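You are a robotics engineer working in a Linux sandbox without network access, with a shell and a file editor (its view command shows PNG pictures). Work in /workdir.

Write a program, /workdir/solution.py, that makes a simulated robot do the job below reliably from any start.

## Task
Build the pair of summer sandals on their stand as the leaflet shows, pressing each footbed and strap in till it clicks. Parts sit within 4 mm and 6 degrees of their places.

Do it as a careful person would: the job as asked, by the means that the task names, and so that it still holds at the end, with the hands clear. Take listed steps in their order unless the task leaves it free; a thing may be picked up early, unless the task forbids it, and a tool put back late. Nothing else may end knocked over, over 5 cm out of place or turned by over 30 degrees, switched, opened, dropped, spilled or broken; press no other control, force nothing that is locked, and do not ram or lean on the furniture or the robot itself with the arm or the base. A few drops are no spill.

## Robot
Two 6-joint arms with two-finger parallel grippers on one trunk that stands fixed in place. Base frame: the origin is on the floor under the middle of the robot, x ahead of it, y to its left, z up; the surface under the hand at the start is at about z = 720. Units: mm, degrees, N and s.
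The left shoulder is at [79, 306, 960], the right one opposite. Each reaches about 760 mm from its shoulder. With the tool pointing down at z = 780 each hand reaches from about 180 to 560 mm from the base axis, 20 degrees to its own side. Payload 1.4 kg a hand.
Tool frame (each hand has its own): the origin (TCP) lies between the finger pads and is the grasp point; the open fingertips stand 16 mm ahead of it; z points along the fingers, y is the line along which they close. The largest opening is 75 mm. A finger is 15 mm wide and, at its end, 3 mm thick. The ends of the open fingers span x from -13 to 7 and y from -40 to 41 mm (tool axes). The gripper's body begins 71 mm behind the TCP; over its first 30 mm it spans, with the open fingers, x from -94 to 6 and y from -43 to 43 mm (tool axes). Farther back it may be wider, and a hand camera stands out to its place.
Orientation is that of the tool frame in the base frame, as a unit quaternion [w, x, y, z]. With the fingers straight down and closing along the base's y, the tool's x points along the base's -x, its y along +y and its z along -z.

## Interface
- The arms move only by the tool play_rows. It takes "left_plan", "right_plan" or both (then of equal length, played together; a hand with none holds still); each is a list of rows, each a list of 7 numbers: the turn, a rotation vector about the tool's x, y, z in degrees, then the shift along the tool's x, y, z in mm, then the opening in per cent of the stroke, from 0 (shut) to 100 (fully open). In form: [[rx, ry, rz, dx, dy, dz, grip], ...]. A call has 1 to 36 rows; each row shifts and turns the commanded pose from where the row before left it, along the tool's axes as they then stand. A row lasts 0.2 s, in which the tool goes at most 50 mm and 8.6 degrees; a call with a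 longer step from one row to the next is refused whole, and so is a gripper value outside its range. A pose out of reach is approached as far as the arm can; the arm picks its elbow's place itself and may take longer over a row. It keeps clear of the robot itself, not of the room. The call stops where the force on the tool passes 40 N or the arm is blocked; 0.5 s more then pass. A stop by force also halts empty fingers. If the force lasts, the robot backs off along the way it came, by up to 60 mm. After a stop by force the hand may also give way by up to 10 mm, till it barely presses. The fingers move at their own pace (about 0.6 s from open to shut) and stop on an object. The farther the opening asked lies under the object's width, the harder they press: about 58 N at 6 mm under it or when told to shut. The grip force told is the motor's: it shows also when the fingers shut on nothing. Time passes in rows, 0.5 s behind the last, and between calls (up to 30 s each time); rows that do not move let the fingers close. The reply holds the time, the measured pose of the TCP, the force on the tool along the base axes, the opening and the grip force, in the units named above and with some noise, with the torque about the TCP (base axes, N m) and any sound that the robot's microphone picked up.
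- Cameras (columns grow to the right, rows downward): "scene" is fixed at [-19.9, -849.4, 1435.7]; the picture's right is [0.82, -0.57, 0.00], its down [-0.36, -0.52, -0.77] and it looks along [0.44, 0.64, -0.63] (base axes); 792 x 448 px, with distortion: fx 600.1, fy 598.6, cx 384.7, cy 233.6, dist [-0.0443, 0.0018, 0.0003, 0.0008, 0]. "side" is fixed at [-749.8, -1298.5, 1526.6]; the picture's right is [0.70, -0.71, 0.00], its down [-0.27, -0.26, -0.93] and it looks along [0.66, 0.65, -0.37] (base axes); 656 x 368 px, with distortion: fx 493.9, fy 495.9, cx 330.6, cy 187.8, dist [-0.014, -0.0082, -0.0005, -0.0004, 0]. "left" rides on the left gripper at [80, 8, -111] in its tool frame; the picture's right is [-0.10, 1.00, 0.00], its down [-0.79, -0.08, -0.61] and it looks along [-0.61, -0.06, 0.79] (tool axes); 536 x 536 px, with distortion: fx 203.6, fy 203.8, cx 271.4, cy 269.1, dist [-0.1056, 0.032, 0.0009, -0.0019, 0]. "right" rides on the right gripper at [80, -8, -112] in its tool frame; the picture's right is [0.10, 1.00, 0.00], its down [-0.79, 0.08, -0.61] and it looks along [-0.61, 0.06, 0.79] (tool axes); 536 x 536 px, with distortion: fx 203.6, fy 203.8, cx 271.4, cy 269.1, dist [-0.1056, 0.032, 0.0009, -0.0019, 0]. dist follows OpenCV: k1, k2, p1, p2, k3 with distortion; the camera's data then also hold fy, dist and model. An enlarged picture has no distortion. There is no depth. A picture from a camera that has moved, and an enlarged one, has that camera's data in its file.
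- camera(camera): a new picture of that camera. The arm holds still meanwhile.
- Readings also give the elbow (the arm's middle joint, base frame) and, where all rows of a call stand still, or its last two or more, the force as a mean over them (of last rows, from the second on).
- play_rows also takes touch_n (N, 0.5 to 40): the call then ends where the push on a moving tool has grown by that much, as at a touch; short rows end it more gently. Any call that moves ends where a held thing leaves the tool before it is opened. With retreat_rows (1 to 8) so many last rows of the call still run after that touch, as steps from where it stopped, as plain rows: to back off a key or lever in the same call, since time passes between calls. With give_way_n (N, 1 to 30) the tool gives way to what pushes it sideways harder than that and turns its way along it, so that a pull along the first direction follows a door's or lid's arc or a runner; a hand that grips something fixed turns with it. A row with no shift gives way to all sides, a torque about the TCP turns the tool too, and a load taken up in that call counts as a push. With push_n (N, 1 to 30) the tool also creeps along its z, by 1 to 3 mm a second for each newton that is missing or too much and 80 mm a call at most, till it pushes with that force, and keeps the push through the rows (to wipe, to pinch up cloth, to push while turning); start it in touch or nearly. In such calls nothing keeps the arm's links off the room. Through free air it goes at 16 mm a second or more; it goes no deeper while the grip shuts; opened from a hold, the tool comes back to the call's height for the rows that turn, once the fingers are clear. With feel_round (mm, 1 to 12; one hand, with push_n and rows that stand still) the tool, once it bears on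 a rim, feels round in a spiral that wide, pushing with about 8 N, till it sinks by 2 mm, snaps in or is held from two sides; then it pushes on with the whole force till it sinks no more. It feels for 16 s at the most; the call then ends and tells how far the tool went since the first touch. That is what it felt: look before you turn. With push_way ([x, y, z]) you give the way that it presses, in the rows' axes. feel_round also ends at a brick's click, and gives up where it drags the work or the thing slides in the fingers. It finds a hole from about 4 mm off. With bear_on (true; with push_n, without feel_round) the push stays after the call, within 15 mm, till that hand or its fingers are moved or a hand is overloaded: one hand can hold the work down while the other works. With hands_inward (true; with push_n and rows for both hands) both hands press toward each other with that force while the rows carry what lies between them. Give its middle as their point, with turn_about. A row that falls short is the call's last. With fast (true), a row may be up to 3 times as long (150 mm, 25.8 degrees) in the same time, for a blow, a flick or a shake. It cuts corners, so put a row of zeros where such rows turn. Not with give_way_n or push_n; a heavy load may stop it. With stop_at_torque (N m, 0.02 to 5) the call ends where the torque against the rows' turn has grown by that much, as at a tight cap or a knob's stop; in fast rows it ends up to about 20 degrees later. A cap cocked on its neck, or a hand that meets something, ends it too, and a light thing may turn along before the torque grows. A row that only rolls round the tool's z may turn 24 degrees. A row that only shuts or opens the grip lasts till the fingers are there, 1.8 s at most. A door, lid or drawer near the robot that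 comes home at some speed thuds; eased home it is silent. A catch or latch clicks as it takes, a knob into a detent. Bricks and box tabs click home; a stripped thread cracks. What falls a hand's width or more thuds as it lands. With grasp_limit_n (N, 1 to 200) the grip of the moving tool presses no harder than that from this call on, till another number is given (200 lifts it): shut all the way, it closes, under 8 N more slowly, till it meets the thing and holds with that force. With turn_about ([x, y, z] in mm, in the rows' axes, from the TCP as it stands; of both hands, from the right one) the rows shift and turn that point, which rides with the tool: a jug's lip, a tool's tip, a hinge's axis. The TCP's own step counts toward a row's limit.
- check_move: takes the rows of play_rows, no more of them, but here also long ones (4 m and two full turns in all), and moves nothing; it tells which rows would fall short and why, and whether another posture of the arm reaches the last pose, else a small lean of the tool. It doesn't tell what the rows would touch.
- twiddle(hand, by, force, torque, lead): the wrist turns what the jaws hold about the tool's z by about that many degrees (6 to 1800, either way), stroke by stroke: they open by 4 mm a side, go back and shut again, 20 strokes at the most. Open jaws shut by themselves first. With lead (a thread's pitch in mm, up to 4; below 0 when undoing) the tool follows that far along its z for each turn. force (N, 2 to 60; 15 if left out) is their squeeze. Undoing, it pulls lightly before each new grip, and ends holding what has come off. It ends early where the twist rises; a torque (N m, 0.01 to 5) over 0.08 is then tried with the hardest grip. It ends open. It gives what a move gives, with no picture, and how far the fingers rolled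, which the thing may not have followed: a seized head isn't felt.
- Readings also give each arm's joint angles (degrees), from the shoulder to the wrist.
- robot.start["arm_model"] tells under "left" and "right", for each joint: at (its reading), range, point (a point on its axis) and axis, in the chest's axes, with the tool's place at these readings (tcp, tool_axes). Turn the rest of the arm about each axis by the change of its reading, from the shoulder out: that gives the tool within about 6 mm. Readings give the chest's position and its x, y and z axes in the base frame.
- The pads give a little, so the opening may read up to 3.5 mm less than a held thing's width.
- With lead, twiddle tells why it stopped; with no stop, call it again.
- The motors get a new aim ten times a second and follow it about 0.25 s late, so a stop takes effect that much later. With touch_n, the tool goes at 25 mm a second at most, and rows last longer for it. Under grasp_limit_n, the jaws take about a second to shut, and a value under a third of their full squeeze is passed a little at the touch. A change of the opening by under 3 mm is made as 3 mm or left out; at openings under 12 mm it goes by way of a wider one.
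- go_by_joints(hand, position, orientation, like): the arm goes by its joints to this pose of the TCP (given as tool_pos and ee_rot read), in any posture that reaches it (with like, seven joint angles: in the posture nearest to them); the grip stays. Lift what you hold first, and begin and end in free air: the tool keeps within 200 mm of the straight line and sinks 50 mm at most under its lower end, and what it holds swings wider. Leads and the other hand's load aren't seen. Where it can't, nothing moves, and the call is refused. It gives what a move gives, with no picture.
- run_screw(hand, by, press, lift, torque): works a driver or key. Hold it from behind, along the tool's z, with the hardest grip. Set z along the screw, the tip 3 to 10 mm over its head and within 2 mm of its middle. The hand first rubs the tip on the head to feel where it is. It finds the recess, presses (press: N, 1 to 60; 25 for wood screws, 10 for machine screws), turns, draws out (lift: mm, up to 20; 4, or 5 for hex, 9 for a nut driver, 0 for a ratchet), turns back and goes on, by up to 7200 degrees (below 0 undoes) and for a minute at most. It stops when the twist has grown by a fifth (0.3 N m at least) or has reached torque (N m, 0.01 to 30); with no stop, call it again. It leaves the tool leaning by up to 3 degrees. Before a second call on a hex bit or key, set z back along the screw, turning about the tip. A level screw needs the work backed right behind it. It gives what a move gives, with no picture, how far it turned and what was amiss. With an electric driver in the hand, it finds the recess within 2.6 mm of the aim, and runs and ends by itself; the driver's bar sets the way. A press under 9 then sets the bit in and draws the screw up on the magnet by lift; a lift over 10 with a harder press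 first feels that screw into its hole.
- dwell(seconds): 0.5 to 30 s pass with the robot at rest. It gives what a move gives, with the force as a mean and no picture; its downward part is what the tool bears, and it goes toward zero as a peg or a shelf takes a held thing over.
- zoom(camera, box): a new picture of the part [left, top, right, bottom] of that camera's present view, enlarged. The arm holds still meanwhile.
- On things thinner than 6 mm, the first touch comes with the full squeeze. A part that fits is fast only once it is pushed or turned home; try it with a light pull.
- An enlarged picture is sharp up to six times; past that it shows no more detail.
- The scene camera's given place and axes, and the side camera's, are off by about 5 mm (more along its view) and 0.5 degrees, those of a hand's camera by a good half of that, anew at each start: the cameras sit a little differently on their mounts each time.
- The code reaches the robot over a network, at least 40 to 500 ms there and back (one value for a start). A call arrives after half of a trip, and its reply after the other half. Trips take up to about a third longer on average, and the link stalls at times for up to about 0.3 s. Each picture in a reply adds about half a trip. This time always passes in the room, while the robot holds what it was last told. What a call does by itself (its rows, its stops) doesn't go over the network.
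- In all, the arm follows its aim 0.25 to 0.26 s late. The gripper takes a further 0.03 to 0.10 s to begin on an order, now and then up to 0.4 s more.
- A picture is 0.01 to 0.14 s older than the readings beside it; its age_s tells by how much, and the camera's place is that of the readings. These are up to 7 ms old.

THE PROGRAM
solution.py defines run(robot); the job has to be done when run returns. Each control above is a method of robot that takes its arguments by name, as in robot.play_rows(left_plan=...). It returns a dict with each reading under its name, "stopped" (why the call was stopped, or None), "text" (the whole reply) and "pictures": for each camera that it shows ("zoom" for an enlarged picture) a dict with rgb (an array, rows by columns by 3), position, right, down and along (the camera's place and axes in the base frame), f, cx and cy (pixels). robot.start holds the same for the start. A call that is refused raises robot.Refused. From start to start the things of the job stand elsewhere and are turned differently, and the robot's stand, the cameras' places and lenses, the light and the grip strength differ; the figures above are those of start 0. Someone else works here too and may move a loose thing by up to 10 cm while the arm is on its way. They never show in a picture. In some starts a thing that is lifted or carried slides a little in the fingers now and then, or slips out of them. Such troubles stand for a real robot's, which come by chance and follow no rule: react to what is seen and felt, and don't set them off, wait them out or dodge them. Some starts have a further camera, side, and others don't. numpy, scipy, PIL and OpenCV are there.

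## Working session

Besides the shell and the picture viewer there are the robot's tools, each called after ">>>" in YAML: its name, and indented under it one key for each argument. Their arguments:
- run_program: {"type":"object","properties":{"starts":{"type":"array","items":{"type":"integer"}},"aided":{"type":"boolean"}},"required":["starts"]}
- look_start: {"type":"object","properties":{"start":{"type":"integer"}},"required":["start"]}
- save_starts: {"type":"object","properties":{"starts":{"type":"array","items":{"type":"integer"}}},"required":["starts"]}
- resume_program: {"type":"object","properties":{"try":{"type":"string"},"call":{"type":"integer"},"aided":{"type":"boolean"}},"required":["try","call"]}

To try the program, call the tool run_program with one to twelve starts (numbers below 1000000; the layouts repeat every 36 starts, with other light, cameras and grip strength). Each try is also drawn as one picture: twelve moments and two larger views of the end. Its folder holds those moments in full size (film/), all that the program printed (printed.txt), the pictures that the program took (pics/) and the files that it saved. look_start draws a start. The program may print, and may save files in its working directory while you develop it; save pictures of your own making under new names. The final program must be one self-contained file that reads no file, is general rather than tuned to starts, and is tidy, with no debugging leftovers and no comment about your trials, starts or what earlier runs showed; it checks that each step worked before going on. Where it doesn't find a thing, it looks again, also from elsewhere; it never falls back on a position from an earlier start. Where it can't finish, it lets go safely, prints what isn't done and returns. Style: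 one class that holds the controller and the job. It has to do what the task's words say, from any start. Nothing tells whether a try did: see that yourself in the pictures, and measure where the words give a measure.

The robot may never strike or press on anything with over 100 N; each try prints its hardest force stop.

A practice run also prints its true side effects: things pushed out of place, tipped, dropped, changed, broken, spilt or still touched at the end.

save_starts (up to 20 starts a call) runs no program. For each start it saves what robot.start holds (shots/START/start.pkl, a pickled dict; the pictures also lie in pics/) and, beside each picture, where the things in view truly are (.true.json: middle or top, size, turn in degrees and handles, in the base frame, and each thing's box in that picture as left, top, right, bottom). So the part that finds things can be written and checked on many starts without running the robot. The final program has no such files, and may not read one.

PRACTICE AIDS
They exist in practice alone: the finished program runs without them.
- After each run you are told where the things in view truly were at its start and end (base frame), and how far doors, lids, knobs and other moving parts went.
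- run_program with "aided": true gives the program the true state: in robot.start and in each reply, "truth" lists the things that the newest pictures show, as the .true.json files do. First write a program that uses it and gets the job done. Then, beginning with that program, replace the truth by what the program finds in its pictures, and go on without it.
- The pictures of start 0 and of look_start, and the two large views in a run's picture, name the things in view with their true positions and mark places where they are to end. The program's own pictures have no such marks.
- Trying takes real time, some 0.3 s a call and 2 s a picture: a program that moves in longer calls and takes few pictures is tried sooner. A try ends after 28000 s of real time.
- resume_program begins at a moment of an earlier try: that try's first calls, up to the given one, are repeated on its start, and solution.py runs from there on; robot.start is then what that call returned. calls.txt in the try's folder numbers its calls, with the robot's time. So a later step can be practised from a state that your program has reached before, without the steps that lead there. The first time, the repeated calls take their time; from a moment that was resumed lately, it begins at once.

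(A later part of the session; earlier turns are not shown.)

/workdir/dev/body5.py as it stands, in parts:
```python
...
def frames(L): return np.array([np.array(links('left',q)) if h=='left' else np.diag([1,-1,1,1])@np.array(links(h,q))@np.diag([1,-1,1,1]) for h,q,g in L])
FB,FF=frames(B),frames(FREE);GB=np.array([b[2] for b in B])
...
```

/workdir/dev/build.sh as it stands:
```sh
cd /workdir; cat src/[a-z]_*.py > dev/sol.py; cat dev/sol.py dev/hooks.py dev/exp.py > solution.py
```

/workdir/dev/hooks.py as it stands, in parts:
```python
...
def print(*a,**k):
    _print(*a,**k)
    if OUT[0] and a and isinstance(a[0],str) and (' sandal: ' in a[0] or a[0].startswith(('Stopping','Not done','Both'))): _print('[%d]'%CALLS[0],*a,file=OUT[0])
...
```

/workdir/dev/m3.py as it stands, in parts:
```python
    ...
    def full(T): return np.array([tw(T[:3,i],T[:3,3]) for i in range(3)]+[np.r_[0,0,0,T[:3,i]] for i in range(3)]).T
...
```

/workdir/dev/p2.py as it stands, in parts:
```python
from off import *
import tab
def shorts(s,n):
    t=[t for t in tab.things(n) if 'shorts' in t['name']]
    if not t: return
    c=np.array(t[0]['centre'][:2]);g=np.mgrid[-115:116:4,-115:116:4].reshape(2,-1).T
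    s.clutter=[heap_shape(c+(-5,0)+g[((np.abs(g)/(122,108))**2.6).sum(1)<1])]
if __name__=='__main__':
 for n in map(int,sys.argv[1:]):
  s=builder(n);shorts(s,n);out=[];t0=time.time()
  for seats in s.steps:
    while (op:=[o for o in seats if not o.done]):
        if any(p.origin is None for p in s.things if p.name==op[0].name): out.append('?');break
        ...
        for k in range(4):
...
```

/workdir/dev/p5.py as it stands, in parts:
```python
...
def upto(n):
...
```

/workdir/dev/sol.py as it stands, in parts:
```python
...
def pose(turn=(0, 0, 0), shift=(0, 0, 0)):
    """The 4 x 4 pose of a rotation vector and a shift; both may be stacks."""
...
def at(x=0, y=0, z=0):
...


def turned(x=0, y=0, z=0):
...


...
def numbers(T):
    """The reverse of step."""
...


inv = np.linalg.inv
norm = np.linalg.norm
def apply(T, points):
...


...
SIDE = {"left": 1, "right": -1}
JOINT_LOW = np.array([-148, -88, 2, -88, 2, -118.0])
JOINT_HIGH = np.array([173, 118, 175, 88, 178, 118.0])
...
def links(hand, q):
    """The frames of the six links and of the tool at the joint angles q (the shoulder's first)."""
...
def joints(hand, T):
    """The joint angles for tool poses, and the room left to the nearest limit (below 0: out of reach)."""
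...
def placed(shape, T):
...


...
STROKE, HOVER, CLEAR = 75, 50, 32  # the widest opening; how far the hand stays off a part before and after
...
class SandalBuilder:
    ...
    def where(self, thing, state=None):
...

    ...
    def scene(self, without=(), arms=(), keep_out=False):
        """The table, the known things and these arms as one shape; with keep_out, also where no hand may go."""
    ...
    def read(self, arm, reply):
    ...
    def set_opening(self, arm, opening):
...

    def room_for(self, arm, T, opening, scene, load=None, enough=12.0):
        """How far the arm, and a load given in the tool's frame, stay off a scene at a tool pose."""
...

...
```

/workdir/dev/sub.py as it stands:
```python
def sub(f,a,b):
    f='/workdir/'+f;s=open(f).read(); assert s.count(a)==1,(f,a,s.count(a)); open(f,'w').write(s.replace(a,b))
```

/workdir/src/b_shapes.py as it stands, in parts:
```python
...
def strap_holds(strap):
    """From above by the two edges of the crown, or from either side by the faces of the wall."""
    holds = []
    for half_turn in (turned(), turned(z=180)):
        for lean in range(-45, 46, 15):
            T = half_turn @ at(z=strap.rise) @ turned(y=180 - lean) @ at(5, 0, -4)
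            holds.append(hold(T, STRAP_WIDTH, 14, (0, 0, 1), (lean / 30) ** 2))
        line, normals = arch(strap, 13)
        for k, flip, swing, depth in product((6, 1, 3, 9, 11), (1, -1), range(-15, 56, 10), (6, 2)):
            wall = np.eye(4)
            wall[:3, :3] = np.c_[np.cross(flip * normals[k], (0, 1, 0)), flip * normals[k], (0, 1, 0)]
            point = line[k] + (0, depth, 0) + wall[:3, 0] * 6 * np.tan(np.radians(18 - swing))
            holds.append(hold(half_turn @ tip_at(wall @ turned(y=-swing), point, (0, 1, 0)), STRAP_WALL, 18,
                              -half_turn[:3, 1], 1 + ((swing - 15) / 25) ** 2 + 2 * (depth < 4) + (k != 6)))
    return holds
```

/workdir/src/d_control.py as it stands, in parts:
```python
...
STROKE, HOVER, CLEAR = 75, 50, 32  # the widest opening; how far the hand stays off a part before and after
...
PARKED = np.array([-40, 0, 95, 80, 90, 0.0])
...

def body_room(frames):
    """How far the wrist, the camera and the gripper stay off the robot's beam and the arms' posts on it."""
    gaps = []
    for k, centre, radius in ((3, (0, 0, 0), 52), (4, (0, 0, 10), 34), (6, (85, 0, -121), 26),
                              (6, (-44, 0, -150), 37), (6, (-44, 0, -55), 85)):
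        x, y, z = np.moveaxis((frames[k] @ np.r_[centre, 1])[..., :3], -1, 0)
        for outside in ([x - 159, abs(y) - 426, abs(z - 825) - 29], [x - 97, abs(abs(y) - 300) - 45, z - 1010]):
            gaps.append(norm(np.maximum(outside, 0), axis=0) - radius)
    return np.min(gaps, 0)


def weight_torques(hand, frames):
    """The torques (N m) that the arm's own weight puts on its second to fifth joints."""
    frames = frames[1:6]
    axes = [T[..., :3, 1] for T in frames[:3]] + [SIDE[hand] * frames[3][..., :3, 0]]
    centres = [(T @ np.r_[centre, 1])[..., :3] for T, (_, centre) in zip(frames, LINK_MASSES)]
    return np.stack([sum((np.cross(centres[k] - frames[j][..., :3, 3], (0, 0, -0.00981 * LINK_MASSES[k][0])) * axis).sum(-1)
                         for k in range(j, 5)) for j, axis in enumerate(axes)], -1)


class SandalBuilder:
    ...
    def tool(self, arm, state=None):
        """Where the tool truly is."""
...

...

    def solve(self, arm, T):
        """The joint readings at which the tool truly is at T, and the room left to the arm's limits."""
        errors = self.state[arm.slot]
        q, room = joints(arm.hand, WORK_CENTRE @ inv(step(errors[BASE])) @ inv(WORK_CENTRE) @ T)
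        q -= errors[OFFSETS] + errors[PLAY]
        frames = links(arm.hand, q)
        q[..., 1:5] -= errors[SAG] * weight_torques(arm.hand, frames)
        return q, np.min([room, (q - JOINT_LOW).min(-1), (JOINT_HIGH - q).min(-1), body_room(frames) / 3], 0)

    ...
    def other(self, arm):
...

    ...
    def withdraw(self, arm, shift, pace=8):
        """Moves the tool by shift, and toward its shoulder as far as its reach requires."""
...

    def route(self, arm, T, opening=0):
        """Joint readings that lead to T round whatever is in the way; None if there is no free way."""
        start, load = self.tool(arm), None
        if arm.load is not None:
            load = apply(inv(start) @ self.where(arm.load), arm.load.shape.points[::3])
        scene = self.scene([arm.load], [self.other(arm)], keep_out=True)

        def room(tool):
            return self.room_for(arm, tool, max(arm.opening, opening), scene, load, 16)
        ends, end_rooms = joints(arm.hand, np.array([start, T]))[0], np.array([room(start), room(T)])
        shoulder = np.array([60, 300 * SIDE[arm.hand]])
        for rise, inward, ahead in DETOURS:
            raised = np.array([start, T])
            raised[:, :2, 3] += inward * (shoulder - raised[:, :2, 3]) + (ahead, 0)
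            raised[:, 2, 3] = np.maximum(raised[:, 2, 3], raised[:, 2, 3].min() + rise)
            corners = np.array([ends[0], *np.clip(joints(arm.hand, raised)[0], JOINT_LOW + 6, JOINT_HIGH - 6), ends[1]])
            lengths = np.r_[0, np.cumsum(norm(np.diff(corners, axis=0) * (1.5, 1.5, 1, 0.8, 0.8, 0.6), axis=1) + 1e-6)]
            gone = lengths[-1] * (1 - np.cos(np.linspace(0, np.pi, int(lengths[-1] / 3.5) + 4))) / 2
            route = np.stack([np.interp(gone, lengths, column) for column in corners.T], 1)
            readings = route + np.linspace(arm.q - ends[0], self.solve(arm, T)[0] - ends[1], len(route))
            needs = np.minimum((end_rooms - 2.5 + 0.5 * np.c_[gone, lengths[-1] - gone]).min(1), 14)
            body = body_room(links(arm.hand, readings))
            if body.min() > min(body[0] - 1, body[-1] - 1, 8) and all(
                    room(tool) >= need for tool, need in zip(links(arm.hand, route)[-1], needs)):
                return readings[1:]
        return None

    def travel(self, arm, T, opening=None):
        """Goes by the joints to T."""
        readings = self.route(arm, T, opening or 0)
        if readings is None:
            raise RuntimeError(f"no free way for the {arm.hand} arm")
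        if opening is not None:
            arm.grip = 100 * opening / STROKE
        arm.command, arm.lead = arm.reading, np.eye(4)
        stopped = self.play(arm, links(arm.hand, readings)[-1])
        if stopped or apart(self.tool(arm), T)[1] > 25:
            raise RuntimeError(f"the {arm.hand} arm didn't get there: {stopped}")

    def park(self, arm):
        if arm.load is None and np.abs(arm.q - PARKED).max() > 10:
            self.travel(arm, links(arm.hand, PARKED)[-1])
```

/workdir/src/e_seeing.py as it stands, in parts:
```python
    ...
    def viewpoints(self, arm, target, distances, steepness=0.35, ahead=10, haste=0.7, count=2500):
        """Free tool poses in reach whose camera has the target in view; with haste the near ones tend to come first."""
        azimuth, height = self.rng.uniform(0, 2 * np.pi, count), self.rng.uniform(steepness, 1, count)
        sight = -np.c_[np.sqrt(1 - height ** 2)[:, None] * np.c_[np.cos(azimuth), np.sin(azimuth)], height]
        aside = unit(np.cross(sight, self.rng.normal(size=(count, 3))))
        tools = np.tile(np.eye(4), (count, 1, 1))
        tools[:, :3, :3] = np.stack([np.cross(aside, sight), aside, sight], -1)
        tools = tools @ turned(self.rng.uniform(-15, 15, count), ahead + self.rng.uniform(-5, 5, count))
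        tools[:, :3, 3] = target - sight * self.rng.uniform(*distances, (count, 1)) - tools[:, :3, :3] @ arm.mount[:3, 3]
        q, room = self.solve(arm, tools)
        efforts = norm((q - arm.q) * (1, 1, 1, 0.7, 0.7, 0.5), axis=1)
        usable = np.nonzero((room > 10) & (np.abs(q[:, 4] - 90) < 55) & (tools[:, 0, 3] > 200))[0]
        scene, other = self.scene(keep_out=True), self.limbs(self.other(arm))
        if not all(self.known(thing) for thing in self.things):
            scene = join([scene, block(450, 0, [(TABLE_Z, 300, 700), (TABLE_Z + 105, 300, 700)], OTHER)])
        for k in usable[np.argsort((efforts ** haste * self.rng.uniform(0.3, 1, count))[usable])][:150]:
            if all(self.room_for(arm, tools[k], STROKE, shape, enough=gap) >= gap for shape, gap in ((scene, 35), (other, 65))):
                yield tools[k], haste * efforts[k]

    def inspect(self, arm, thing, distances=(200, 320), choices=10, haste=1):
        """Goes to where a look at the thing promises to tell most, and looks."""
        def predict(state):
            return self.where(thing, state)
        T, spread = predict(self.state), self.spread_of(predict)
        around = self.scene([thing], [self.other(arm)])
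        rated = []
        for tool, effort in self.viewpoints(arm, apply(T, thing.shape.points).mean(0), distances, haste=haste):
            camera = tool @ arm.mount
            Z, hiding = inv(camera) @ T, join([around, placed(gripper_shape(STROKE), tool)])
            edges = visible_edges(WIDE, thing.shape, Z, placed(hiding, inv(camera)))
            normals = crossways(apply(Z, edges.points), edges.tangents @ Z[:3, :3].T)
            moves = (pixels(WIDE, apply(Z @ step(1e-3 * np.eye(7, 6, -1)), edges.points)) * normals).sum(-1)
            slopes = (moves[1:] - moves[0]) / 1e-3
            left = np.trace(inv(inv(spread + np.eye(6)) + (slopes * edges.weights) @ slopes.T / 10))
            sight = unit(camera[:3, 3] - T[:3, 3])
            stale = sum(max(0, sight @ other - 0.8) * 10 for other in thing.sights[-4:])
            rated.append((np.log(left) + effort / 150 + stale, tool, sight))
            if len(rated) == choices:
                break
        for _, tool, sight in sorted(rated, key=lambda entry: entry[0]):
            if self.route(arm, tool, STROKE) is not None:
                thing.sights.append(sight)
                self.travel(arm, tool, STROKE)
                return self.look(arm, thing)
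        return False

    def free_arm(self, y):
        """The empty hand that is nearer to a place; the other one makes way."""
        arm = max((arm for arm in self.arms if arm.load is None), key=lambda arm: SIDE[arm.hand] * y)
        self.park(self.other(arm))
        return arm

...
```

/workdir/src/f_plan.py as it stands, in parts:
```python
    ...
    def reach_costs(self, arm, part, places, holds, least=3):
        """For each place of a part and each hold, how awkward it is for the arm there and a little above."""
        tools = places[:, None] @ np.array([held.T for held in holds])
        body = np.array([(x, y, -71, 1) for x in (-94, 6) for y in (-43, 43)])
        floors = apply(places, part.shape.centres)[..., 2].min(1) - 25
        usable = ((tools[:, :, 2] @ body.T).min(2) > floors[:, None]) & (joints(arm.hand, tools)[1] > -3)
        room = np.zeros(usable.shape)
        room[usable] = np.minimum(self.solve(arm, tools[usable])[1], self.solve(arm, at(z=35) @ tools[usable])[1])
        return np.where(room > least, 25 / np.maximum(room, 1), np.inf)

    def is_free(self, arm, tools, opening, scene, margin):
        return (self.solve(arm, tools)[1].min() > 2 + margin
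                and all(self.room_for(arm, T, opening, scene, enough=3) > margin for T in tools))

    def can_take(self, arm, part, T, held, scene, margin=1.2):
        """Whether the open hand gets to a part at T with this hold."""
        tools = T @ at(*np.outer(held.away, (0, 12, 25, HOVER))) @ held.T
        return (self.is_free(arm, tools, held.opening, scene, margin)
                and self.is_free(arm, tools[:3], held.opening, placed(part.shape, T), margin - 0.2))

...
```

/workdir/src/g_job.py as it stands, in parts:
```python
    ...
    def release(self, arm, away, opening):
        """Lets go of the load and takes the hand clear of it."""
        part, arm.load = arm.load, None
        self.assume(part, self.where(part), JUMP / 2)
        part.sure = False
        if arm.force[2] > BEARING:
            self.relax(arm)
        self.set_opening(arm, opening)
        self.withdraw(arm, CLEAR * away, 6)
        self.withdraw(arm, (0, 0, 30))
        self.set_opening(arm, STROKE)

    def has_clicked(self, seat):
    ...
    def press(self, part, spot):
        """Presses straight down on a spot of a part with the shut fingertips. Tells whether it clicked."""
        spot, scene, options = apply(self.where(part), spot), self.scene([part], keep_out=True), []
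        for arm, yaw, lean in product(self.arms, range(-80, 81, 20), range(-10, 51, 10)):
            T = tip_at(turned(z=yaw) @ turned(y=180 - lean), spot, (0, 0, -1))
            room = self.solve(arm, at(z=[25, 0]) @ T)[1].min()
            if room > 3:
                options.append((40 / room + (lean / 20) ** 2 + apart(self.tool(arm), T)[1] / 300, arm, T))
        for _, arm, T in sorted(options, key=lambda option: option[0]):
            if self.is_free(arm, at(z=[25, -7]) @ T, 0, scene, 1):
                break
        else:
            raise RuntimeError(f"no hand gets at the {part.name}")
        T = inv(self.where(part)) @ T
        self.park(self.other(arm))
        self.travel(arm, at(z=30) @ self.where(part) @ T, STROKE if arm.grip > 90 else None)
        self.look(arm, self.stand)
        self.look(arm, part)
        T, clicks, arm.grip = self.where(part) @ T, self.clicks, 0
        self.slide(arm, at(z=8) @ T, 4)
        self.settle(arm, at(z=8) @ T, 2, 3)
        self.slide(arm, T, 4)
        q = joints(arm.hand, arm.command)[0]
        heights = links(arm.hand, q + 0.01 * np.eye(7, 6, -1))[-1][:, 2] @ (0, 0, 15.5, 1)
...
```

```bash
cd /workdir/dev && cat > body7.py <<'E'
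import body
from body5 import *
from scipy.optimize import least_squares
def gaps(F,balls):
    g=[]
    for k,c,r in balls:
        x,y,z=(F[:,k]@np.r_[c,1])[:,:3].T
        g.append(np.minimum(norm(np.maximum([x-159,abs(y)-426,abs(z-825.5)-28.5],0),axis=0),norm(np.maximum([x-97,abs(abs(y)-300)-45,z-1010],0),axis=0))-r)
    return np.array(g).T
one=[(80,8,-118,21),(40,8,-125,18),(-44,0,-150,39),(-44,0,-100,53)];two=[(-86,55,-62,14),(-2,55,-62,14),(-44,50,-60,18),(0,36,10,12),(0,45,-28,12),(-10,15,-70,25),(-80,15,-70,22)]
def mk(v):
    v=v.reshape(-1,4);return [(3,(0,0,0),52),(4,(0,0,10),34)]+[(6,b[:3],b[3]) for b in v[:len(one)]]+[(6,b[:3]*(1,s,1),b[3]) for b in v[len(one):] for s in(1,-1)]
F=np.r_[FB,body.FB];v0=np.array(one+two,float).ravel()
def res(v):
    g=gaps(F,mk(v)).min(1);return np.r_[g*np.where(g>0,2,1),0.15*(v-v0)]
v=least_squares(res,v0,loss='cauchy',f_scale=4,max_nfev=30).x.round();print(v.reshape(-1,4).astype(int).tolist())
g=gaps(F,mk(v));print(np.percentile(g.min(1),[1,5,25,50,75,95,99]),(g.min(1)>6).mean().round(3),np.bincount(g.argmin(1)))
for i in np.nonzero(g.min(1)>8)[0][:14]: print(F[i,6,:3,3],F[i,6,:3,2].round(1),F[i,6,:3,0].round(1),g[i].argmin(),round(g[i].min()))
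E
python3 body7.py
```

```text
[[86, 8, -121, 22], [47, 6, -123, 12], [-45, 0, -151, 37], [-55, 0, -93, 46], [-82, 49, -61, 22], [-2, 52, -57, 19], [-34, 23, -55, 48], [-3, 34, 7, 19], [-2, 44, -31, 19], [-14, 20, -64, 30], [-81, 18, -70, 20]]
[-7.6 -4.5 -2.2 -0.8  0.6  3.5 16.5] 0.032 [ 78 124 758  18  62  35 120 365 259 354  88 138 121 195 115 163   9   6   9   9]
[213.  283.2 804.8] [-0.   0.1 -1. ] [-1.   0.2  0.1] 2 18
[197.  238.2 846.5] [-0.2 -0.4 -0.9] [-0.9 -0.2  0.3] 12 10
[238.  283.4 842.7] [ 0.1  0.1 -1. ] [-1.   0.2 -0.1] 2 23
[190.  292.  810.9] [-0.3 -0.1 -1. ] [-1.   0.1  0.3] 13 11
[214.  344.5 837.7] [-0.  0. -1.] [-0.8 -0.6  0. ] 14 14
[227.  351.8 816. ] [ 0.1  0.1 -1. ] [-0.9 -0.5 -0.2] 2 13
[230.  207.1 849.5] [ 0.4 -0.1 -0.9] [-0.6  0.7 -0.4] 2 15
[225.  332.8 829.6] [-0.  0. -1.] [-0.9 -0.4  0. ] 2 24
[220.  248.  814.4] [ 0.  -0.1 -1. ] [-1.   0.1 -0. ] 2 15
[238.  305.  833.3] [ 0.2 -0.1 -1. ] [-1.   0.1 -0.2] 2 17
[203.  236.7 844.4] [-0.1 -0.1 -1. ] [-0.9  0.5  0.1] 13 11
[244.  351.2 849.4] [ 0.2  0.1 -1. ] [-0.8 -0.5 -0.2] 2 26
[221.  319.2 806.6] [-0.  0. -1.] [-1.  -0.2  0. ] 2 16
[219.  238.1 819.3] [ 0. -0. -1.] [-0.9  0.4 -0. ] 2 20
```

```bash
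cd /workdir/dev && python3 - <<'E'
s=open('body7.py').read()
s=s.replace("norm(np.maximum([x-97,abs(abs(y)-300)-45,z-1010],0),axis=0))-r)","np.minimum(norm(np.maximum([x-P[0],abs(abs(y)-300)-P[1],z-P[2]],0),axis=0),norm(np.maximum([x-P[3],abs(abs(y)-300)-P[4],z-P[5]],0),axis=0)))-r)")
s=s.replace("def mk(v):\n    v=v.reshape(-1,4);","P=np.zeros(6)\ndef mk(v):\n    P[:]=v[-6:];v=v[:-6].reshape(-1,4);").replace("np.array(one+two,float).ravel()","np.r_[np.array(one+two,float).ravel(),97,45,1010,120,55,940]").replace("v.reshape(-1,4).astype(int).tolist()","v[:-6].reshape(-1,4).astype(int).tolist(),v[-6:]")
s=s.replace("g[i].argmin(),round","apply(F[i,6],(86,8,-121)),g[i].argmin(),round")
open('body7.py','w').write(s)
E
python3 body7.py
```

```text
[[85, 8, -121, 22], [46, 6, -124, 12], [-45, 0, -150, 37], [-57, 3, -93, 44], [-82, 50, -61, 22], [-3, 52, -57, 19], [-35, 25, -54, 46], [-3, 34, 7, 19], [-2, 44, -31, 19], [-15, 20, -64, 31], [-83, 19, -70, 19]] [ 115.   18. 1030.   93.   51. 1017.]
[-10.8  -4.7  -2.2  -0.7   0.6   2.8   6.9] 0.013 [ 84 123 792  16  62  28 119 367 242 337  81 129 119 191 123 173  14   8   8  10]
[244.  351.2 849.4] [ 0.2  0.1 -1. ] [-0.8 -0.5 -0.2] [144.8 299.5 947.4] 2 9
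[194.  214.7 765.7] [ 0.  0. -1.] [-1.  -0.1 -0. ] [105.6 211.  885.2] 2 9
[244.  469.1 739.9] [ 0.6  0.3 -0.7] [ 0.4 -0.9  0. ] [197.8 357.2 826.2] 1 8
[264.7 272.9 938.5] [ 0.6  0.3 -0.7] [-0.7 -0.  -0.7] [122.6 240.4 967.6] 2 10
[277.5 244.5 890.1] [ 0.8  0.6 -0.1] [-0.5  0.8  0.3] [137.6 240.5 940.2] 4 14
[200.1 261.3 868.2] [ 0.5  0.6 -0.6] [-0.8  0.1 -0.5] [ 67.2 204.7 903.5] 9 19
[284.6 227.5 915.4] [ 0.5  0.8 -0.2] [ 0.6 -0.1  0.8] [ 282.2  110.1 1006.5] 5 16
[198.5 310.4 865.3] [ 0.4 -0.7 -0.6] [-0.8  0.1 -0.6] [ 85.2 404.  887.6] 2 12
[ 201.5   54.6 1013.8] [ 0.9  0.1 -0.5] [0.4 0.2 0.9] [ 132.6   54.5 1145.5] 7 87
[198.7 329.8 923.6] [-0.1  0.9 -0.4] [-0.6  0.3  0.8] [ 162.4  244.2 1039.6] 11 20
[180.6 149.9 968.7] [ 0.9  0.1 -0.4] [0.2 0.8 0.6] [  90.3  199.6 1075.8] 7 32
[296.2  41.8 925.2] [ 0.8  0.5 -0.3] [ 0.5 -0.4  0.8] [ 242.4  -56.1 1023.3] 5 19
[181.1 303.9 789.3] [-0.1  0.8 -0.6] [-1.   0.   0.2] [108.9 215.3 884.4] 9 8
[219.3 383.2 873.3] [ 0.7 -0.2 -0.7] [-0.7 -0.1 -0.7] [ 72.9 401.2 892.4] 2 17
```

```bash
cd /workdir/dev && python3 - <<'E'
from sub import sub
s=open('../src/d_control.py').read();a=s.index('def body_room');b=s.index('def weight_torques')
s=s[:a]+'''def body_room(hand, frames):
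    """How far the wrist, the camera and the gripper stay off the robot's beam and the arms' posts on it."""
    on_tool = [(85, 8 * SIDE[hand], -121, 22), (46, 6 * SIDE[hand], -124, 13), (-45, 0, -150, 37), (-55, 0, -93, 46)]
    on_tool += [(x, side * y, z, radius) for side in (1, -1) for x, y, z, radius in (
        (-82, 50, -61, 22), (-35, 25, -54, 46), (-3, 52, -57, 19), (-2, 44, -31, 19), (-3, 34, 7, 19))]
    gaps = []
    for k, balls in ((3, [(0, 0, 0, 52)]), (4, [(0, 0, 10, 34)]), (6, on_tool)):
        balls = np.array(balls, float)
        x, y, z = np.moveaxis(apply(frames[k], balls[:, :3]), -1, 0)
        for outside in ([x - 159, abs(y) - 426, abs(z - 825.5) - 28.5], [np.hypot(x - 60, abs(y) - 300) - 57, z - 1025]):
            gaps.append((norm(np.maximum(outside, 0), axis=0) - balls[:, 3]).min(-1))
    return np.min(gaps, 0)


'''+s[b:]
s=s.replace("body_room(frames) / 3]","body_room(arm.hand, frames) / 2]").replace("body_room(links(arm.hand, readings))","body_room(arm.hand, links(arm.hand, readings))")
open('../src/d_control.py','w').write(s)
E
printf 'RESUME=None\ndef experiment(s,robot): s.build()\n' > exp.py; sh build.sh; python3 - <<'E'
import sys;sys.path.insert(0,'/workdir/dev')
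import body
from body5 import *
for F in (FB,body.FB): print(np.percentile(body_room('left',list(np.moveaxis(F,1,0))),[1,5,25,50,75,95,98,99]))
E
OMP_NUM_THREADS=1 python3 p2.py 5 9 > /tmp/a.txt & OMP_NUM_THREADS=1 python3 p2.py 30 34; wait; cat /tmp/a.txt
```

```text
[-13.3  -4.6  -2.1  -0.7   0.5   2.5   3.9   5.3]
[-13.6  -6.8  -2.6  -0.9   0.8   4.    8.2  15.3]
30 lp:l17>(389,18,743)r1 rp:r1 lf:r2 rf:l2 rs:r8 rs:NONE ws:r22>(420,-261,738)r7 ws:l8 bs:r3 bs:l3 15s
34 lp:l1 rp:r1 rf:l7 lf:r1 rs:r11 rs:l3 ws:l24>(421,206,738)l8 ws:r24>(308,169,738)l9 bs:r31>(474,95,738)l14 bs:l9 30s
5 lp:l17>(476,226,729)l4 rp:l8 lf:r17>(312,96,729)l4 rf:l1 rs:l11 rs:r3 ws:l19>(447,396,738)l4 ws:r10 bs:l4 bs:l2 14s
9 lp:l2 rp:r2 rf:l15>(371,68,729)r2 lf:r1 rs:l15 rs:r11 ws:r25>(393,100,738)l10 ws:l9 bs:r31>(462,87,738)l13 bs:l12 19s
```

```bash
cd /workdir/dev && python3 - <<'E'
from p5 import *
s,p,o=upto(30);T=s.where(p);sc=s.scene([p],keep_out=True);arm=s.arms[0]
print(T.round(2))
rows=[]
for h,H in enumerate(p.holds):
    tools=T@at(*np.outer(H.away,(0,12,25,35,HOVER)))@H.T
    q,r=joints('left',tools);b=body_room('left',links('left',q))
    c=min(s.room_for(arm,t,H.opening,sc) for t in tools[:3]) if r[0]>-5 else -99
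    if c>-4: rows.append((-min(r[0],b[0]),h,tools[0][:3,2].round(1),tools[0][:3,0].round(1),r.round(),b.round(),q[0].round(),round(c,1)))
for r in sorted(rows,key=lambda r:r[0])[:10]: print(*r[1:])
E
```

```text
[[  0.5  -0.2  -0.9 223.8]
 [ -0.9  -0.1  -0.5 412.1]
 [  0.    1.   -0.2 735.7]
 [  0.    0.    0.    1. ]]
287 [-0.1  0.2 -1. ] [-0.8  0.5  0.2] [23. 22. 22. 23. 23.] [ 1. 11.  9.  7.  5.] [ -3.  20. 152.  10. 103. -34.] -2.3
319 [-0.1  0.  -1. ] [-1.  -0.2  0.1] [34. 33. 33. 34. 34.] [-1. 11. 24. 26. 24.] [-17.  23. 141.  20.  93.  -4.] 1.9
207 [-0.  -0.1 -1. ] [-0.7 -0.7  0.1] [37. 37. 37. 37. 37.] [-2. 10. 23. 28. 24.] [-49.  25. 138.  22.  88.  -6.] 8.9
286 [-0.1  0.2 -1. ] [-0.8  0.5  0.2] [23. 23. 22. 23. 23.] [-2.  9. 10.  8.  5.] [ -3.  21. 152.   9. 103. -34.] -2.6
239 [ 0.2 -0.2 -1. ] [-0.  -1.   0.2] [29. 29. 29. 29. 29.] [ -3.  -5. -10. -13. -14.] [-64.  23. 146.  15.  77.  24.] 6.1
318 [-0.1  0.  -1. ] [-1.  -0.2  0.1] [34. 34. 33. 34. 34.] [-5.  7. 20. 27. 24.] [-17.  24. 141.  19.  93.  -4.] -1.5
238 [ 0.2 -0.2 -1. ] [-0.  -1.   0.2] [29. 29. 29. 29. 29.] [ -5.  -5.  -7. -12. -14.] [-64.  24. 146.  14.  77.  24.] 2.2
206 [-0.  -0.1 -1. ] [-0.7 -0.7  0.1] [37. 37. 37. 37. 37.] [-6.  6. 19. 28. 26.] [-49.  26. 138.  21.  88.  -6.] 6.9
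190 [ 0.   0.3 -0.9] [-0.5  0.8  0.3] [9. 9. 9. 9. 9.] [-11. -19. -22. -24. -26.] [ -2.  19. 166.  -9. 108. -63.] 0.7
289 [ 0.1  0.1 -1. ] [-0.8  0.5 -0. ] [14. 15. 15. 15. 16.] [-12.  -0.  -1.  -2.  -5.] [ -8.  13. 161.   0.  97. -41.] -2.0
```

>>> look_start:
  start: 30

```text
t: 0.0
left_tool_pos: [353.3, 490.5, 948.2]
left_ee_rot: [0.002, 0.0, 1.0, 0.006]
left_ft_force: [-1.0, 0.5, 0.6]
left_moment: [0.04, -0.02, -0.01]
left_opening: 75.0
left_grasp_force: 0.0
left_joint angles: [-29.2, 25.4, 0.0, 80.6, 73.5, 90.6, -29.2]
left_elbow: [175.9, 365.0, 1199.0]
right_tool_pos: [359.3, -163.2, 947.8]
right_ee_rot: [-0.001, 0.0, 1.0, 0.003]
right_ft_force: [-0.5, -0.1, 0.4]
right_moment: [-0.02, 0.0, 0.02]
right_opening: 75.0
right_grasp_force: 0.0
right_joint angles: [21.6, 21.7, 0.0, 85.9, 72.3, 89.7, 21.6]
right_elbow: [168.9, -256.9, 1205.0]
chest position: [0.1, -0.2, 960.0]
chest axes: [[1.0, -0.0002, 0.0], [0.0002, 1.0, 0.0], [0.0, 0.0, 1.0]]
pictures: runs/020_start30/pics/000_scene.png, runs/020_start30/pics/000_right.png, runs/020_start30/pics/000_left.png, runs/020_start30/pics/000_side.png
```

View /workdir/runs/020_start30/pics/000_scene.png

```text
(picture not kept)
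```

```bash
cd /workdir && cat > dev/exp.py <<'E'
RESUME=None
def experiment(s,robot):
    rng=np.random.default_rng(1);D=[];t0=time.time()
    for arm in s.arms: s.set_opening(arm,20)
    for arm in s.arms: s.set_opening(arm,20)
    while time.time()-t0<90 and len(D)<1500:
        arm=s.arms[len(D)%2];sd=SIDE[arm.hand]
        while True:
            lean=rng.uniform(0,1)**1.3*50;az=rng.uniform(0,2*np.pi)
            R=pose((lean*np.cos(az),lean*np.sin(az),0))@turned(z=rng.uniform(-180,180))@turned(y=180)
            P=at(np.linspace(350,150,26),sd*rng.uniform(50,500),rng.uniform(728,790))@R
            q,room=joints(arm.hand,P);F=links(arm.hand,q);b=body_room(arm.hand,F)
            if b[0]>15 and (b<-15).any() and room[:np.argmax(b<-15)+1].min()>2 and apply(P[0],[(-94,43,-71),(-94,-43,-71),(6,43,-71),(6,-43,-71),(85,0,-121)])[:,2].min()>735: break
        mid=joints(arm.hand,at(360,P[0,1,3],900)@R)[0].clip(JOINT_LOW+3,JOINT_HIGH-3)
        Q=np.r_[np.linspace(arm.q,mid,7)[1:],np.linspace(mid,q[0],5)[1:-1]];path=np.r_[[arm.command],links(arm.hand,Q)[-1],P]
        rows=np.c_[numbers(inv(path[:-1])@path[1:]),np.full(len(path)-1,arm.grip)]
        try: r=robot.check_move(**{arm.hand+'_plan':rows.tolist()});D.append((arm.hand,joints(arm.hand,path)[0],r['text'],arm.opening))
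        except robot.Refused as e: print(e)
    pickle.dump(D,open('body.pkl','wb'));print(len(D),time.time()-t0)
E
sh dev/build.sh
```

```text
(no output)
```

>>> run_program:
  starts: [30]
  aided: true

```text
start 30: the program ran to its end; ended at 40 s after 488 calls; force stops 0; side effects: none; picture: runs/021_start30/film.png
truly, at the start (base frame, mm): sandal stand middle [410.0, 0.0, 740.0], turned -90.0 degrees; left cork platform middle [485.0, 205.0, 741.0], turned 88.0 degrees; right cork platform middle [440.0, -211.0, 741.0], turned -90.0 degrees; left footbed middle [440.0, -337.0, 735.0], turned -90.0 degrees; red toe strap middle [350.0, -495.0, 730.0], turned -148.0 degrees; white middle strap middle [338.0, 420.0, 740.0], turned 40.0 degrees; blue instep strap middle [270.0, -255.0, 773.0], turned -90.0 degrees; right footbed middle [440.0, 337.0, 735.0], turned -90.0 degrees; red toe strap middle [216.0, 408.0, 734.0], turned -62.0 degrees; white middle strap middle [524.0, -470.0, 735.0], turned 75.0 degrees; blue instep strap middle [270.0, 255.0, 773.0], turned -90.0 degrees; floral shorts middle [359.0, 569.0, 753.0], its own corners (two of the hem, then the upper outer ends) [[349.0, 523.0, 721.0], [478.0, 532.0, 721.0], [478.0, 636.0, 725.0], [329.0, 662.0, 722.0]], the middle of its top edge [435.0, 589.0, 721.0], 18% lying open; teal felt board middle [405.0, 0.0, 728.0], turned -90.0 degrees; leaflet middle [703.0, -86.0, 853.0], turned -91.0 degrees
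truly, at the end (base frame, mm): sandal stand middle [410.0, 0.0, 740.0], turned -90.0 degrees; left cork platform middle [485.0, 205.0, 741.0], turned 88.0 degrees; right cork platform middle [440.0, -211.0, 741.0], turned -90.0 degrees; left footbed middle [440.0, -337.0, 735.0], turned -90.0 degrees; red toe strap middle [350.0, -495.0, 730.0], turned -148.0 degrees; white middle strap middle [338.0, 420.0, 740.0], turned 40.0 degrees; blue instep strap middle [270.0, -255.0, 773.0], turned -90.0 degrees; right footbed middle [440.0, 337.0, 735.0], turned -90.0 degrees; red toe strap middle [216.0, 408.0, 734.0], turned -62.0 degrees; white middle strap middle [524.0, -470.0, 735.0], turned 75.0 degrees; blue instep strap middle [270.0, 255.0, 773.0], turned -90.0 degrees; floral shorts middle [359.0, 569.0, 753.0], its own corners (two of the hem, then the upper outer ends) [[349.0, 523.0, 721.0], [478.0, 532.0, 721.0], [478.0, 636.0, 725.0], [329.0, 662.0, 722.0]], the middle of its top edge [435.0, 589.0, 721.0], 18% lying open; teal felt board middle [405.0, 0.0, 728.0], turned -90.0 degrees; leaflet middle [703.0, -86.0, 853.0], turned -91.0 degrees
```

```bash
cd /workdir/dev && sed 's/019\*/021*/' body5.py > body5b.py && python3 - <<'E'
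from body5b import *
print(C,set(GB.round()))
print(np.percentile(body_room('left',list(np.moveaxis(FB,1,0))),[1,5,25,50,75,95,98,99]))
E
```

```text
Counter({("the arm would meet the robot's body", True): 478, 'free': 5, ('the arm would meet the other arm', False): 1}) {np.float64(20.0)}
[-27.1 -22.9 -19.  -14.4  -1.6   1.8   2.7   3. ]
```

```bash
cd /workdir/dev && python3 - <<'E'
from sub import sub
f='../src/d_control.py'
s=open(f).read();a=s.index('def body_room');b=s.index('def weight_torques')
s=s[:a]+'''def body_room(hand, frames, opening):
    """How far the wrist, the camera and the gripper stay off the robot's beam and the arms' posts on it."""
    on_tool = [(85, 8 * SIDE[hand], -121, 22), (46, 6 * SIDE[hand], -124, 13), (-45, 0, -150, 37), (-55, 0, -93, 46)]
    on_tool += [(x, y, -86, 22) for x in (-78, -10) for y in (-27, 27)]
    groups, gaps = [(frames[3], [(0, 0, 0, 52)]), (frames[4], [(0, 0, 10, 34)]), (frames[6], on_tool)], []
    for side in (1, -1):
        finger = np.array([(-82, 12, -61, 22), (-40, 5, -54, 28), (-3, 14, -57, 19), (-2, 6, -31, 19), (-3, -4, 7, 19)])
        groups.append((frames[6] @ at(y=side * opening / 2), finger * (1, side, 1, 1)))
    for T, balls in groups:
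        balls = np.array(balls, float)
        x, y, z = np.moveaxis(apply(T, balls[:, :3]), -1, 0)
        for outside in ([x - 159, abs(y) - 426, abs(z - 825.5) - 28.5], [np.hypot(x - 60, abs(y) - 300) - 57, z - 1025]):
            gaps.append((norm(np.maximum(outside, 0), axis=0) - balls[:, 3]).min(-1))
    return np.min(gaps, 0)


'''+s[b:]
open(f,'w').write(s)
sub(f,'''    def solve(self, arm, T):''','''    def solve(self, arm, T, opening=None):''')
sub(f,'''        return q, np.min([room, (q - JOINT_LOW).min(-1), (JOINT_HIGH - q).min(-1), body_room(arm.hand, frames) / 2], 0)''',
'''        body = body_room(arm.hand, frames, arm.opening if opening is None else opening)
        return q, np.min([room, (q - JOINT_LOW).min(-1), (JOINT_HIGH - q).min(-1), body / 1.5], 0)''')
sub(f,"def route(self, arm, T, opening=0):","def route(self, arm, T):")
sub(f,"max(arm.opening, opening), scene, load, 16)","arm.opening, scene, load, 16)")
sub(f,"body_room(arm.hand, links(arm.hand, readings))","body_room(arm.hand, links(arm.hand, readings), arm.opening)")
sub(f,'''        """Goes by the joints to T."""
        readings = self.route(arm, T, opening or 0)
        if readings is None:
            raise RuntimeError(f"no free way for the {arm.hand} arm")
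        if opening is not None:
            arm.grip = 100 * opening / STROKE
''','''        """Goes by the joints to T. The fingers narrow to an opening before, or widen to it afterwards."""
        if opening is not None and opening < arm.opening - 3:
            self.set_opening(arm, opening)
        readings = self.route(arm, T)
        if readings is None:
            raise RuntimeError(f"no free way for the {arm.hand} arm")
''')
sub(f,'''didn't get there: {stopped}")
''','''didn't get there: {stopped}")
        if opening is not None and opening > arm.opening + 3:
            self.set_opening(arm, opening)
''')
sub(f,"self.travel(arm, links(arm.hand, PARKED)[-1])","self.travel(arm, links(arm.hand, PARKED)[-1], STROKE)")
f='../src/e_seeing.py'
sub(f,"q, room = self.solve(arm, tools)","q, room = self.solve(arm, tools, STROKE)")
s=open(f).read();open(f,'w').write(s.replace("self.route(arm, tool, STROKE)","self.route(arm, tool)"))
f='../src/f_plan.py'
sub(f,"room[usable] = np.minimum(self.solve(arm, tools[usable])[1], self.solve(arm, at(z=35) @ tools[usable])[1])",
"openings = np.broadcast_to([held.opening for held in holds], usable.shape)[usable]\n        room[usable] = np.minimum(*(self.solve(arm, at(z=rise) @ tools[usable], openings)[1] for rise in (0, 35)))")
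sub(f,"self.solve(arm, tools)[1].min() > 2 + margin","self.solve(arm, tools, opening)[1].min() > 2 + margin")
f='../src/g_job.py'
sub(f,'''        self.park(self.other(arm))
        self.travel(arm, tool(HOVER), STROKE)''','''        self.park(self.other(arm))
        self.travel(arm, tool(HOVER), STROKE if self.can_open(arm, tool(HOVER)) else held.opening)''')
sub(f,'''        self.withdraw(arm, (0, 0, 30))
        self.set_opening(arm, STROKE)''','''        self.withdraw(arm, (0, 0, 30))
        if self.can_open(arm, self.tool(arm)):
            self.set_opening(arm, STROKE)''')
sub(f,"room = self.solve(arm, at(z=[25, 0]) @ T)[1].min()","room = self.solve(arm, at(z=[25, 0]) @ T, 0)[1].min()")
sub(f,"self.travel(arm, at(z=30) @ self.where(part) @ T, STROKE if arm.grip > 90 else None)","above = at(z=30) @ self.where(part) @ T\n        self.travel(arm, above, STROKE if self.can_open(arm, above) else 0)")
f='../src/f_plan.py'
sub(f,'''    def can_take(self''','''    def can_open(self, arm, tool):
        return self.is_free(arm, tool[None], STROKE, self.scene(), 2.5)

    def can_take(self''')
E
printf 'RESUME=None\ndef experiment(s,robot): s.build()\n' > exp.py; sh build.sh; python3 - <<'E'
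import sys;sys.path.insert(0,'/workdir/dev')
import body,body5b
from body5 import *
for F,o in ((FB,75),(body.FB,75),(body5b.FB,20)): print(np.percentile(body_room('left',list(np.moveaxis(F,1,0)),o),[1,5,25,50,75,95,98,99]))
E
OMP_NUM_THREADS=1 python3 p2.py 5 9 > /tmp/a.txt & OMP_NUM_THREADS=1 python3 p2.py 30 34; wait; cat /tmp/a.txt
```

```text
[-12.8  -4.3  -1.7  -0.4   0.9   3.6   6.3   8.1]
[-13.4  -6.5  -2.4  -0.6   1.1   4.4   8.5  15.3]
[-17.1  -6.5  -2.4  -0.6   1.2   2.7   3.7   4.5]Traceback (most recent call last):
  File "<stdin>", line 22, in <module>
  File "/workdir/dev/sub.py", line 2, in sub
    f='/workdir/'+f;s=open(f).read(); assert s.count(a)==1,(f,a,s.count(a)); open(f,'w').write(s.replace(a,b))
                      ~~~~^^^
FileNotFoundError: [Errno 2] No such file or directory: '/workdir/../src/d_control.py'
Traceback (most recent call last):
  File "/workdir/dev/p2.py", line 14, in <module>
    p,o=s.choose(op);tag=p.name[0]+p.kind[0]+':'
        ~~~~~~~~^^^^
  File "<string>", line 1341, in choose
  File "<string>", line 1287, in plan
  File "<string>", line 1297, in cheapest_way
  File "<string>", line 1260, in reach_costs
  File "<string>", line 804, in solve
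TypeError: body_room() missing 1 required positional argument: 'opening'
Traceback (most recent call last):
  File "/workdir/dev/p2.py", line 14, in <module>
    p,o=s.choose(op);tag=p.name[0]+p.kind[0]+':'
        ~~~~~~~~^^^^
  File "<string>", line 1341, in choose
  File "<string>", line 1287, in plan
  File "<string>", line 1297, in cheapest_way
  File "<string>", line 1260, in reach_costs
  File "<string>", line 804, in solve
TypeError: body_room() missing 1 required positional argument: 'opening'
```

```bash
cd /workdir/dev && python3 - <<'E'
from sub import sub
f='src/d_control.py'
sub(f,'''    def solve(self, arm, T):''','''    def solve(self, arm, T, opening=None):''')
sub(f,'''        return q, np.min([room, (q - JOINT_LOW).min(-1), (JOINT_HIGH - q).min(-1), body_room(arm.hand, frames) / 2], 0)''',
'''        body = body_room(arm.hand, frames, arm.opening if opening is None else opening)
        return q, np.min([room, (q - JOINT_LOW).min(-1), (JOINT_HIGH - q).min(-1), body / 1.5], 0)''')
sub(f,"def route(self, arm, T, opening=0):","def route(self, arm, T):")
sub(f,"max(arm.opening, opening), scene, load, 16)","arm.opening, scene, load, 16)")
sub(f,"body_room(arm.hand, links(arm.hand, readings))","body_room(arm.hand, links(arm.hand, readings), arm.opening)")
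sub(f,'''        """Goes by the joints to T."""
        readings = self.route(arm, T, opening or 0)
        if readings is None:
            raise RuntimeError(f"no free way for the {arm.hand} arm")
        if opening is not None:
            arm.grip = 100 * opening / STROKE
''','''        """Goes by the joints to T. The fingers narrow to an opening before, or widen to it afterwards."""
        if opening is not None and opening < arm.opening - 3:
            self.set_opening(arm, opening)
        readings = self.route(arm, T)
        if readings is None:
            raise RuntimeError(f"no free way for the {arm.hand} arm")
''')
sub(f,'''didn't get there: {stopped}")
''','''didn't get there: {stopped}")
        if opening is not None and opening > arm.opening + 3:
            self.set_opening(arm, opening)
''')
sub(f,"self.travel(arm, links(arm.hand, PARKED)[-1])","self.travel(arm, links(arm.hand, PARKED)[-1], STROKE)")
f='src/e_seeing.py'
sub(f,"q, room = self.solve(arm, tools)","q, room = self.solve(arm, tools, STROKE)")
s=open('../'+f).read();open('../'+f,'w').write(s.replace("self.route(arm, tool, STROKE)","self.route(arm, tool)"))
f='src/f_plan.py'
sub(f,"room[usable] = np.minimum(self.solve(arm, tools[usable])[1], self.solve(arm, at(z=35) @ tools[usable])[1])",
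"openings = np.broadcast_to([held.opening for held in holds], usable.shape)[usable]\n        room[usable] = np.minimum(*(self.solve(arm, at(z=rise) @ tools[usable], openings)[1] for rise in (0, 35)))")
sub(f,"self.solve(arm, tools)[1].min() > 2 + margin","self.solve(arm, tools, opening)[1].min() > 2 + margin")
f='src/g_job.py'
sub(f,'''        self.park(self.other(arm))
        self.travel(arm, tool(HOVER), STROKE)''','''        self.park(self.other(arm))
        self.travel(arm, tool(HOVER), STROKE if self.can_open(arm, tool(HOVER)) else held.opening)''')
sub(f,'''        self.withdraw(arm, (0, 0, 30))
        self.set_opening(arm, STROKE)''','''        self.withdraw(arm, (0, 0, 30))
        if self.can_open(arm, self.tool(arm)):
            self.set_opening(arm, STROKE)''')
sub(f,"room = self.solve(arm, at(z=[25, 0]) @ T)[1].min()","room = self.solve(arm, at(z=[25, 0]) @ T, 0)[1].min()")
sub(f,"self.travel(arm, at(z=30) @ self.where(part) @ T, STROKE if arm.grip > 90 else None)","above = at(z=30) @ self.where(part) @ T\n        self.travel(arm, above, STROKE if self.can_open(arm, above) else 0)")
f='src/f_plan.py'
sub(f,'''    def can_take(self''','''    def can_open(self, arm, tool):
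        return self.is_free(arm, tool[None], STROKE, self.scene(), 2.5)

    def can_take(self''')
E
sh build.sh; OMP_NUM_THREADS=1 python3 p2.py 5 9 > /tmp/a.txt & OMP_NUM_THREADS=1 python3 p2.py 30 34; wait; cat /tmp/a.txt
```

```text
30 lp:l17>(389,18,743)r1 rp:r1 lf:r2 rf:l2 rs:r8 rs:NONE ws:r21>(443,-304,738)r6 ws:l8 bs:r2 bs:l2 8s
34 lp:l1 rp:r1 rf:l7 lf:r1 rs:r11 rs:l3 ws:l24>(450,238,738)l8 ws:r23>(308,169,738)l9 bs:r4 bs:r4 19s
5 lp:l17>(476,226,729)l4 rp:l8 lf:r17>(312,96,729)l4 rf:l1 rs:l11 rs:r3 ws:l19>(447,396,738)l4 ws:r10 bs:l4 bs:l2 13s
9 lp:l1 rp:r1 rf:l9 lf:r1 rs:l14 rs:r11 ws:r25>(368,68,738)l10 ws:l9 bs:r6 bs:r5 11s
```

```bash
cd /workdir/dev && cat > p6.py <<'E'
from p5 import *
s,p,o=upto(30);T=s.where(p);sc=s.scene([p],keep_out=True);arm=s.arms[0]
rows=[]
for h,H in enumerate(p.holds):
    tools=T@at(*np.outer(H.away,(0,12,25,35,HOVER)))@H.T
    q,r=joints('left',tools);b=body_room('left',links('left',q),H.opening)
    c=min(s.room_for(arm,t,H.opening,sc) for t in tools[:3]) if r[0]>-5 else -99
    if c>-4: rows.append((-min(r[0],b[0]),h,tools[0][:3,2].round(1),tools[0][:3,0].round(1),r.round(),b.round(),q[0].round(),round(c,1),round(s.room_for(arm,tools[0],H.opening,placed(p.shape,T)),1)))
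for r in sorted(rows,key=lambda r:r[0])[:10]: print(*r[1:])
E
python3 p6.py
```

```text
287 [-0.1  0.2 -1. ] [-0.8  0.5  0.2] [23. 22. 22. 23. 23.] [ 1. 13. 24. 22. 19.] [ -3.  20. 152.  10. 103. -34.] -2.3 0.6
319 [-0.1  0.  -1. ] [-1.  -0.2  0.1] [34. 33. 33. 34. 34.] [-1. 11. 24. 26. 24.] [-17.  23. 141.  20.  93.  -4.] 1.9 4.7
207 [-0.  -0.1 -1. ] [-0.7 -0.7  0.1] [37. 37. 37. 37. 37.] [-2. 10. 20. 19. 13.] [-49.  25. 138.  22.  88.  -6.] 8.9 4.6
286 [-0.1  0.2 -1. ] [-0.8  0.5  0.2] [23. 23. 22. 23. 23.] [-2.  9. 22. 23. 20.] [ -3.  21. 152.   9. 103. -34.] -2.6 -1.1
239 [ 0.2 -0.2 -1. ] [-0.  -1.   0.2] [29. 29. 29. 29. 29.] [ -4.  -6. -12. -13. -15.] [-64.  23. 146.  15.  77.  24.] 6.1 0.6
318 [-0.1  0.  -1. ] [-1.  -0.2  0.1] [34. 34. 33. 34. 34.] [-5.  7. 20. 27. 24.] [-17.  24. 141.  19.  93.  -4.] -1.5 2.8
238 [ 0.2 -0.2 -1. ] [-0.  -1.   0.2] [29. 29. 29. 29. 29.] [ -5.  -5. -10. -13. -14.] [-64.  24. 146.  14.  77.  24.] 2.2 -1.1
206 [-0.  -0.1 -1. ] [-0.7 -0.7  0.1] [37. 37. 37. 37. 37.] [-6.  6. 19. 19. 15.] [-49.  26. 138.  21.  88.  -6.] 6.9 2.7
190 [ 0.   0.3 -0.9] [-0.5  0.8  0.3] [9. 9. 9. 9. 9.] [ -9. -11. -14. -15. -15.] [ -2.  19. 166.  -9. 108. -63.] 0.7 3.3
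191 [ 0.   0.3 -0.9] [-0.5  0.8  0.3] [ 9.  9.  9.  9. 10.] [-10. -12. -14. -16. -15.] [ -2.  17. 166.  -7. 108. -63.] 4.6 5.2
```

```bash
cd /workdir/dev && python3 - <<'E'
from sub import sub
sub('src/b_shapes.py',"range(-15, 56, 10), (6, 2))","range(-35, 56, 10), (6, 2))")
E
sh build.sh; export OMP_NUM_THREADS=1 OPENBLAS_NUM_THREADS=1 && (timeout 560 python3 p2.py $(seq 0 17) > /tmp/p2a.txt 2>&1 &) ; timeout 560 python3 p2.py $(seq 18 35) > /tmp/p2b.txt 2>&1; sleep 5; cat /tmp/p2a.txt /tmp/p2b.txt | sed -E 's/\([0-9,-]+\)//g' | grep -E 'NONE|>.*>|Error|^30'; cat /tmp/p2a.txt /tmp/p2b.txt | wc -l
```

```text
1 lp:l1 rp:r1 lf:r35>r2 rf:l4 rs:l22>l7 rs:r8 ws:r6 ws:l5 bs:l2 bs:r2 12s
5 lp:l17>l4 rp:l8 lf:r17>l4 rf:l1 rs:l11 rs:r3 ws:l19>l4 ws:r10 bs:l4 bs:l2 16s
10 lp:l1 rp:r1 rf:l19>l4 lf:r2 rs:r25>r8 rs:l8 ws:r5 ws:l4 bs:l3 bs:r3 11s
20 lp:l1 rp:r1 rf:l5 lf:r1 rs:r24>l8 rs:l8 ws:l25>l8 ws:r11 bs:r2 bs:r2 29s
22 rp:r17>l2 lp:r31>r16>r1 rf:l16>l2 lf:r15>r1 rs:r27>r12 rs:l3 ws:r13 ws:l12 bs:r3 bs:r2 22s
28 lp:l17>r1 rp:r1 rf:l3 lf:r1 rs:l23>l7 rs:r8 ws:r8 ws:l8 bs:l2 bs:r2 12s
29 lp:l2 rp:r1 rf:l15>r2 lf:r1 rs:l25>l8 rs:r9 ws:r11 ws:l5 bs:r3 bs:r2 13s
30 lp:l17>r1 rp:r1 lf:r2 rf:l2 rs:l29>l8 rs:r8 ws:r21>r6 ws:l8 bs:r2 bs:l2 13s
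34 lp:l1 rp:r1 rf:l7 lf:r1 rs:r11 rs:l3 ws:l24>l8 ws:r23>l9 bs:r4 bs:r4 38s
36
```

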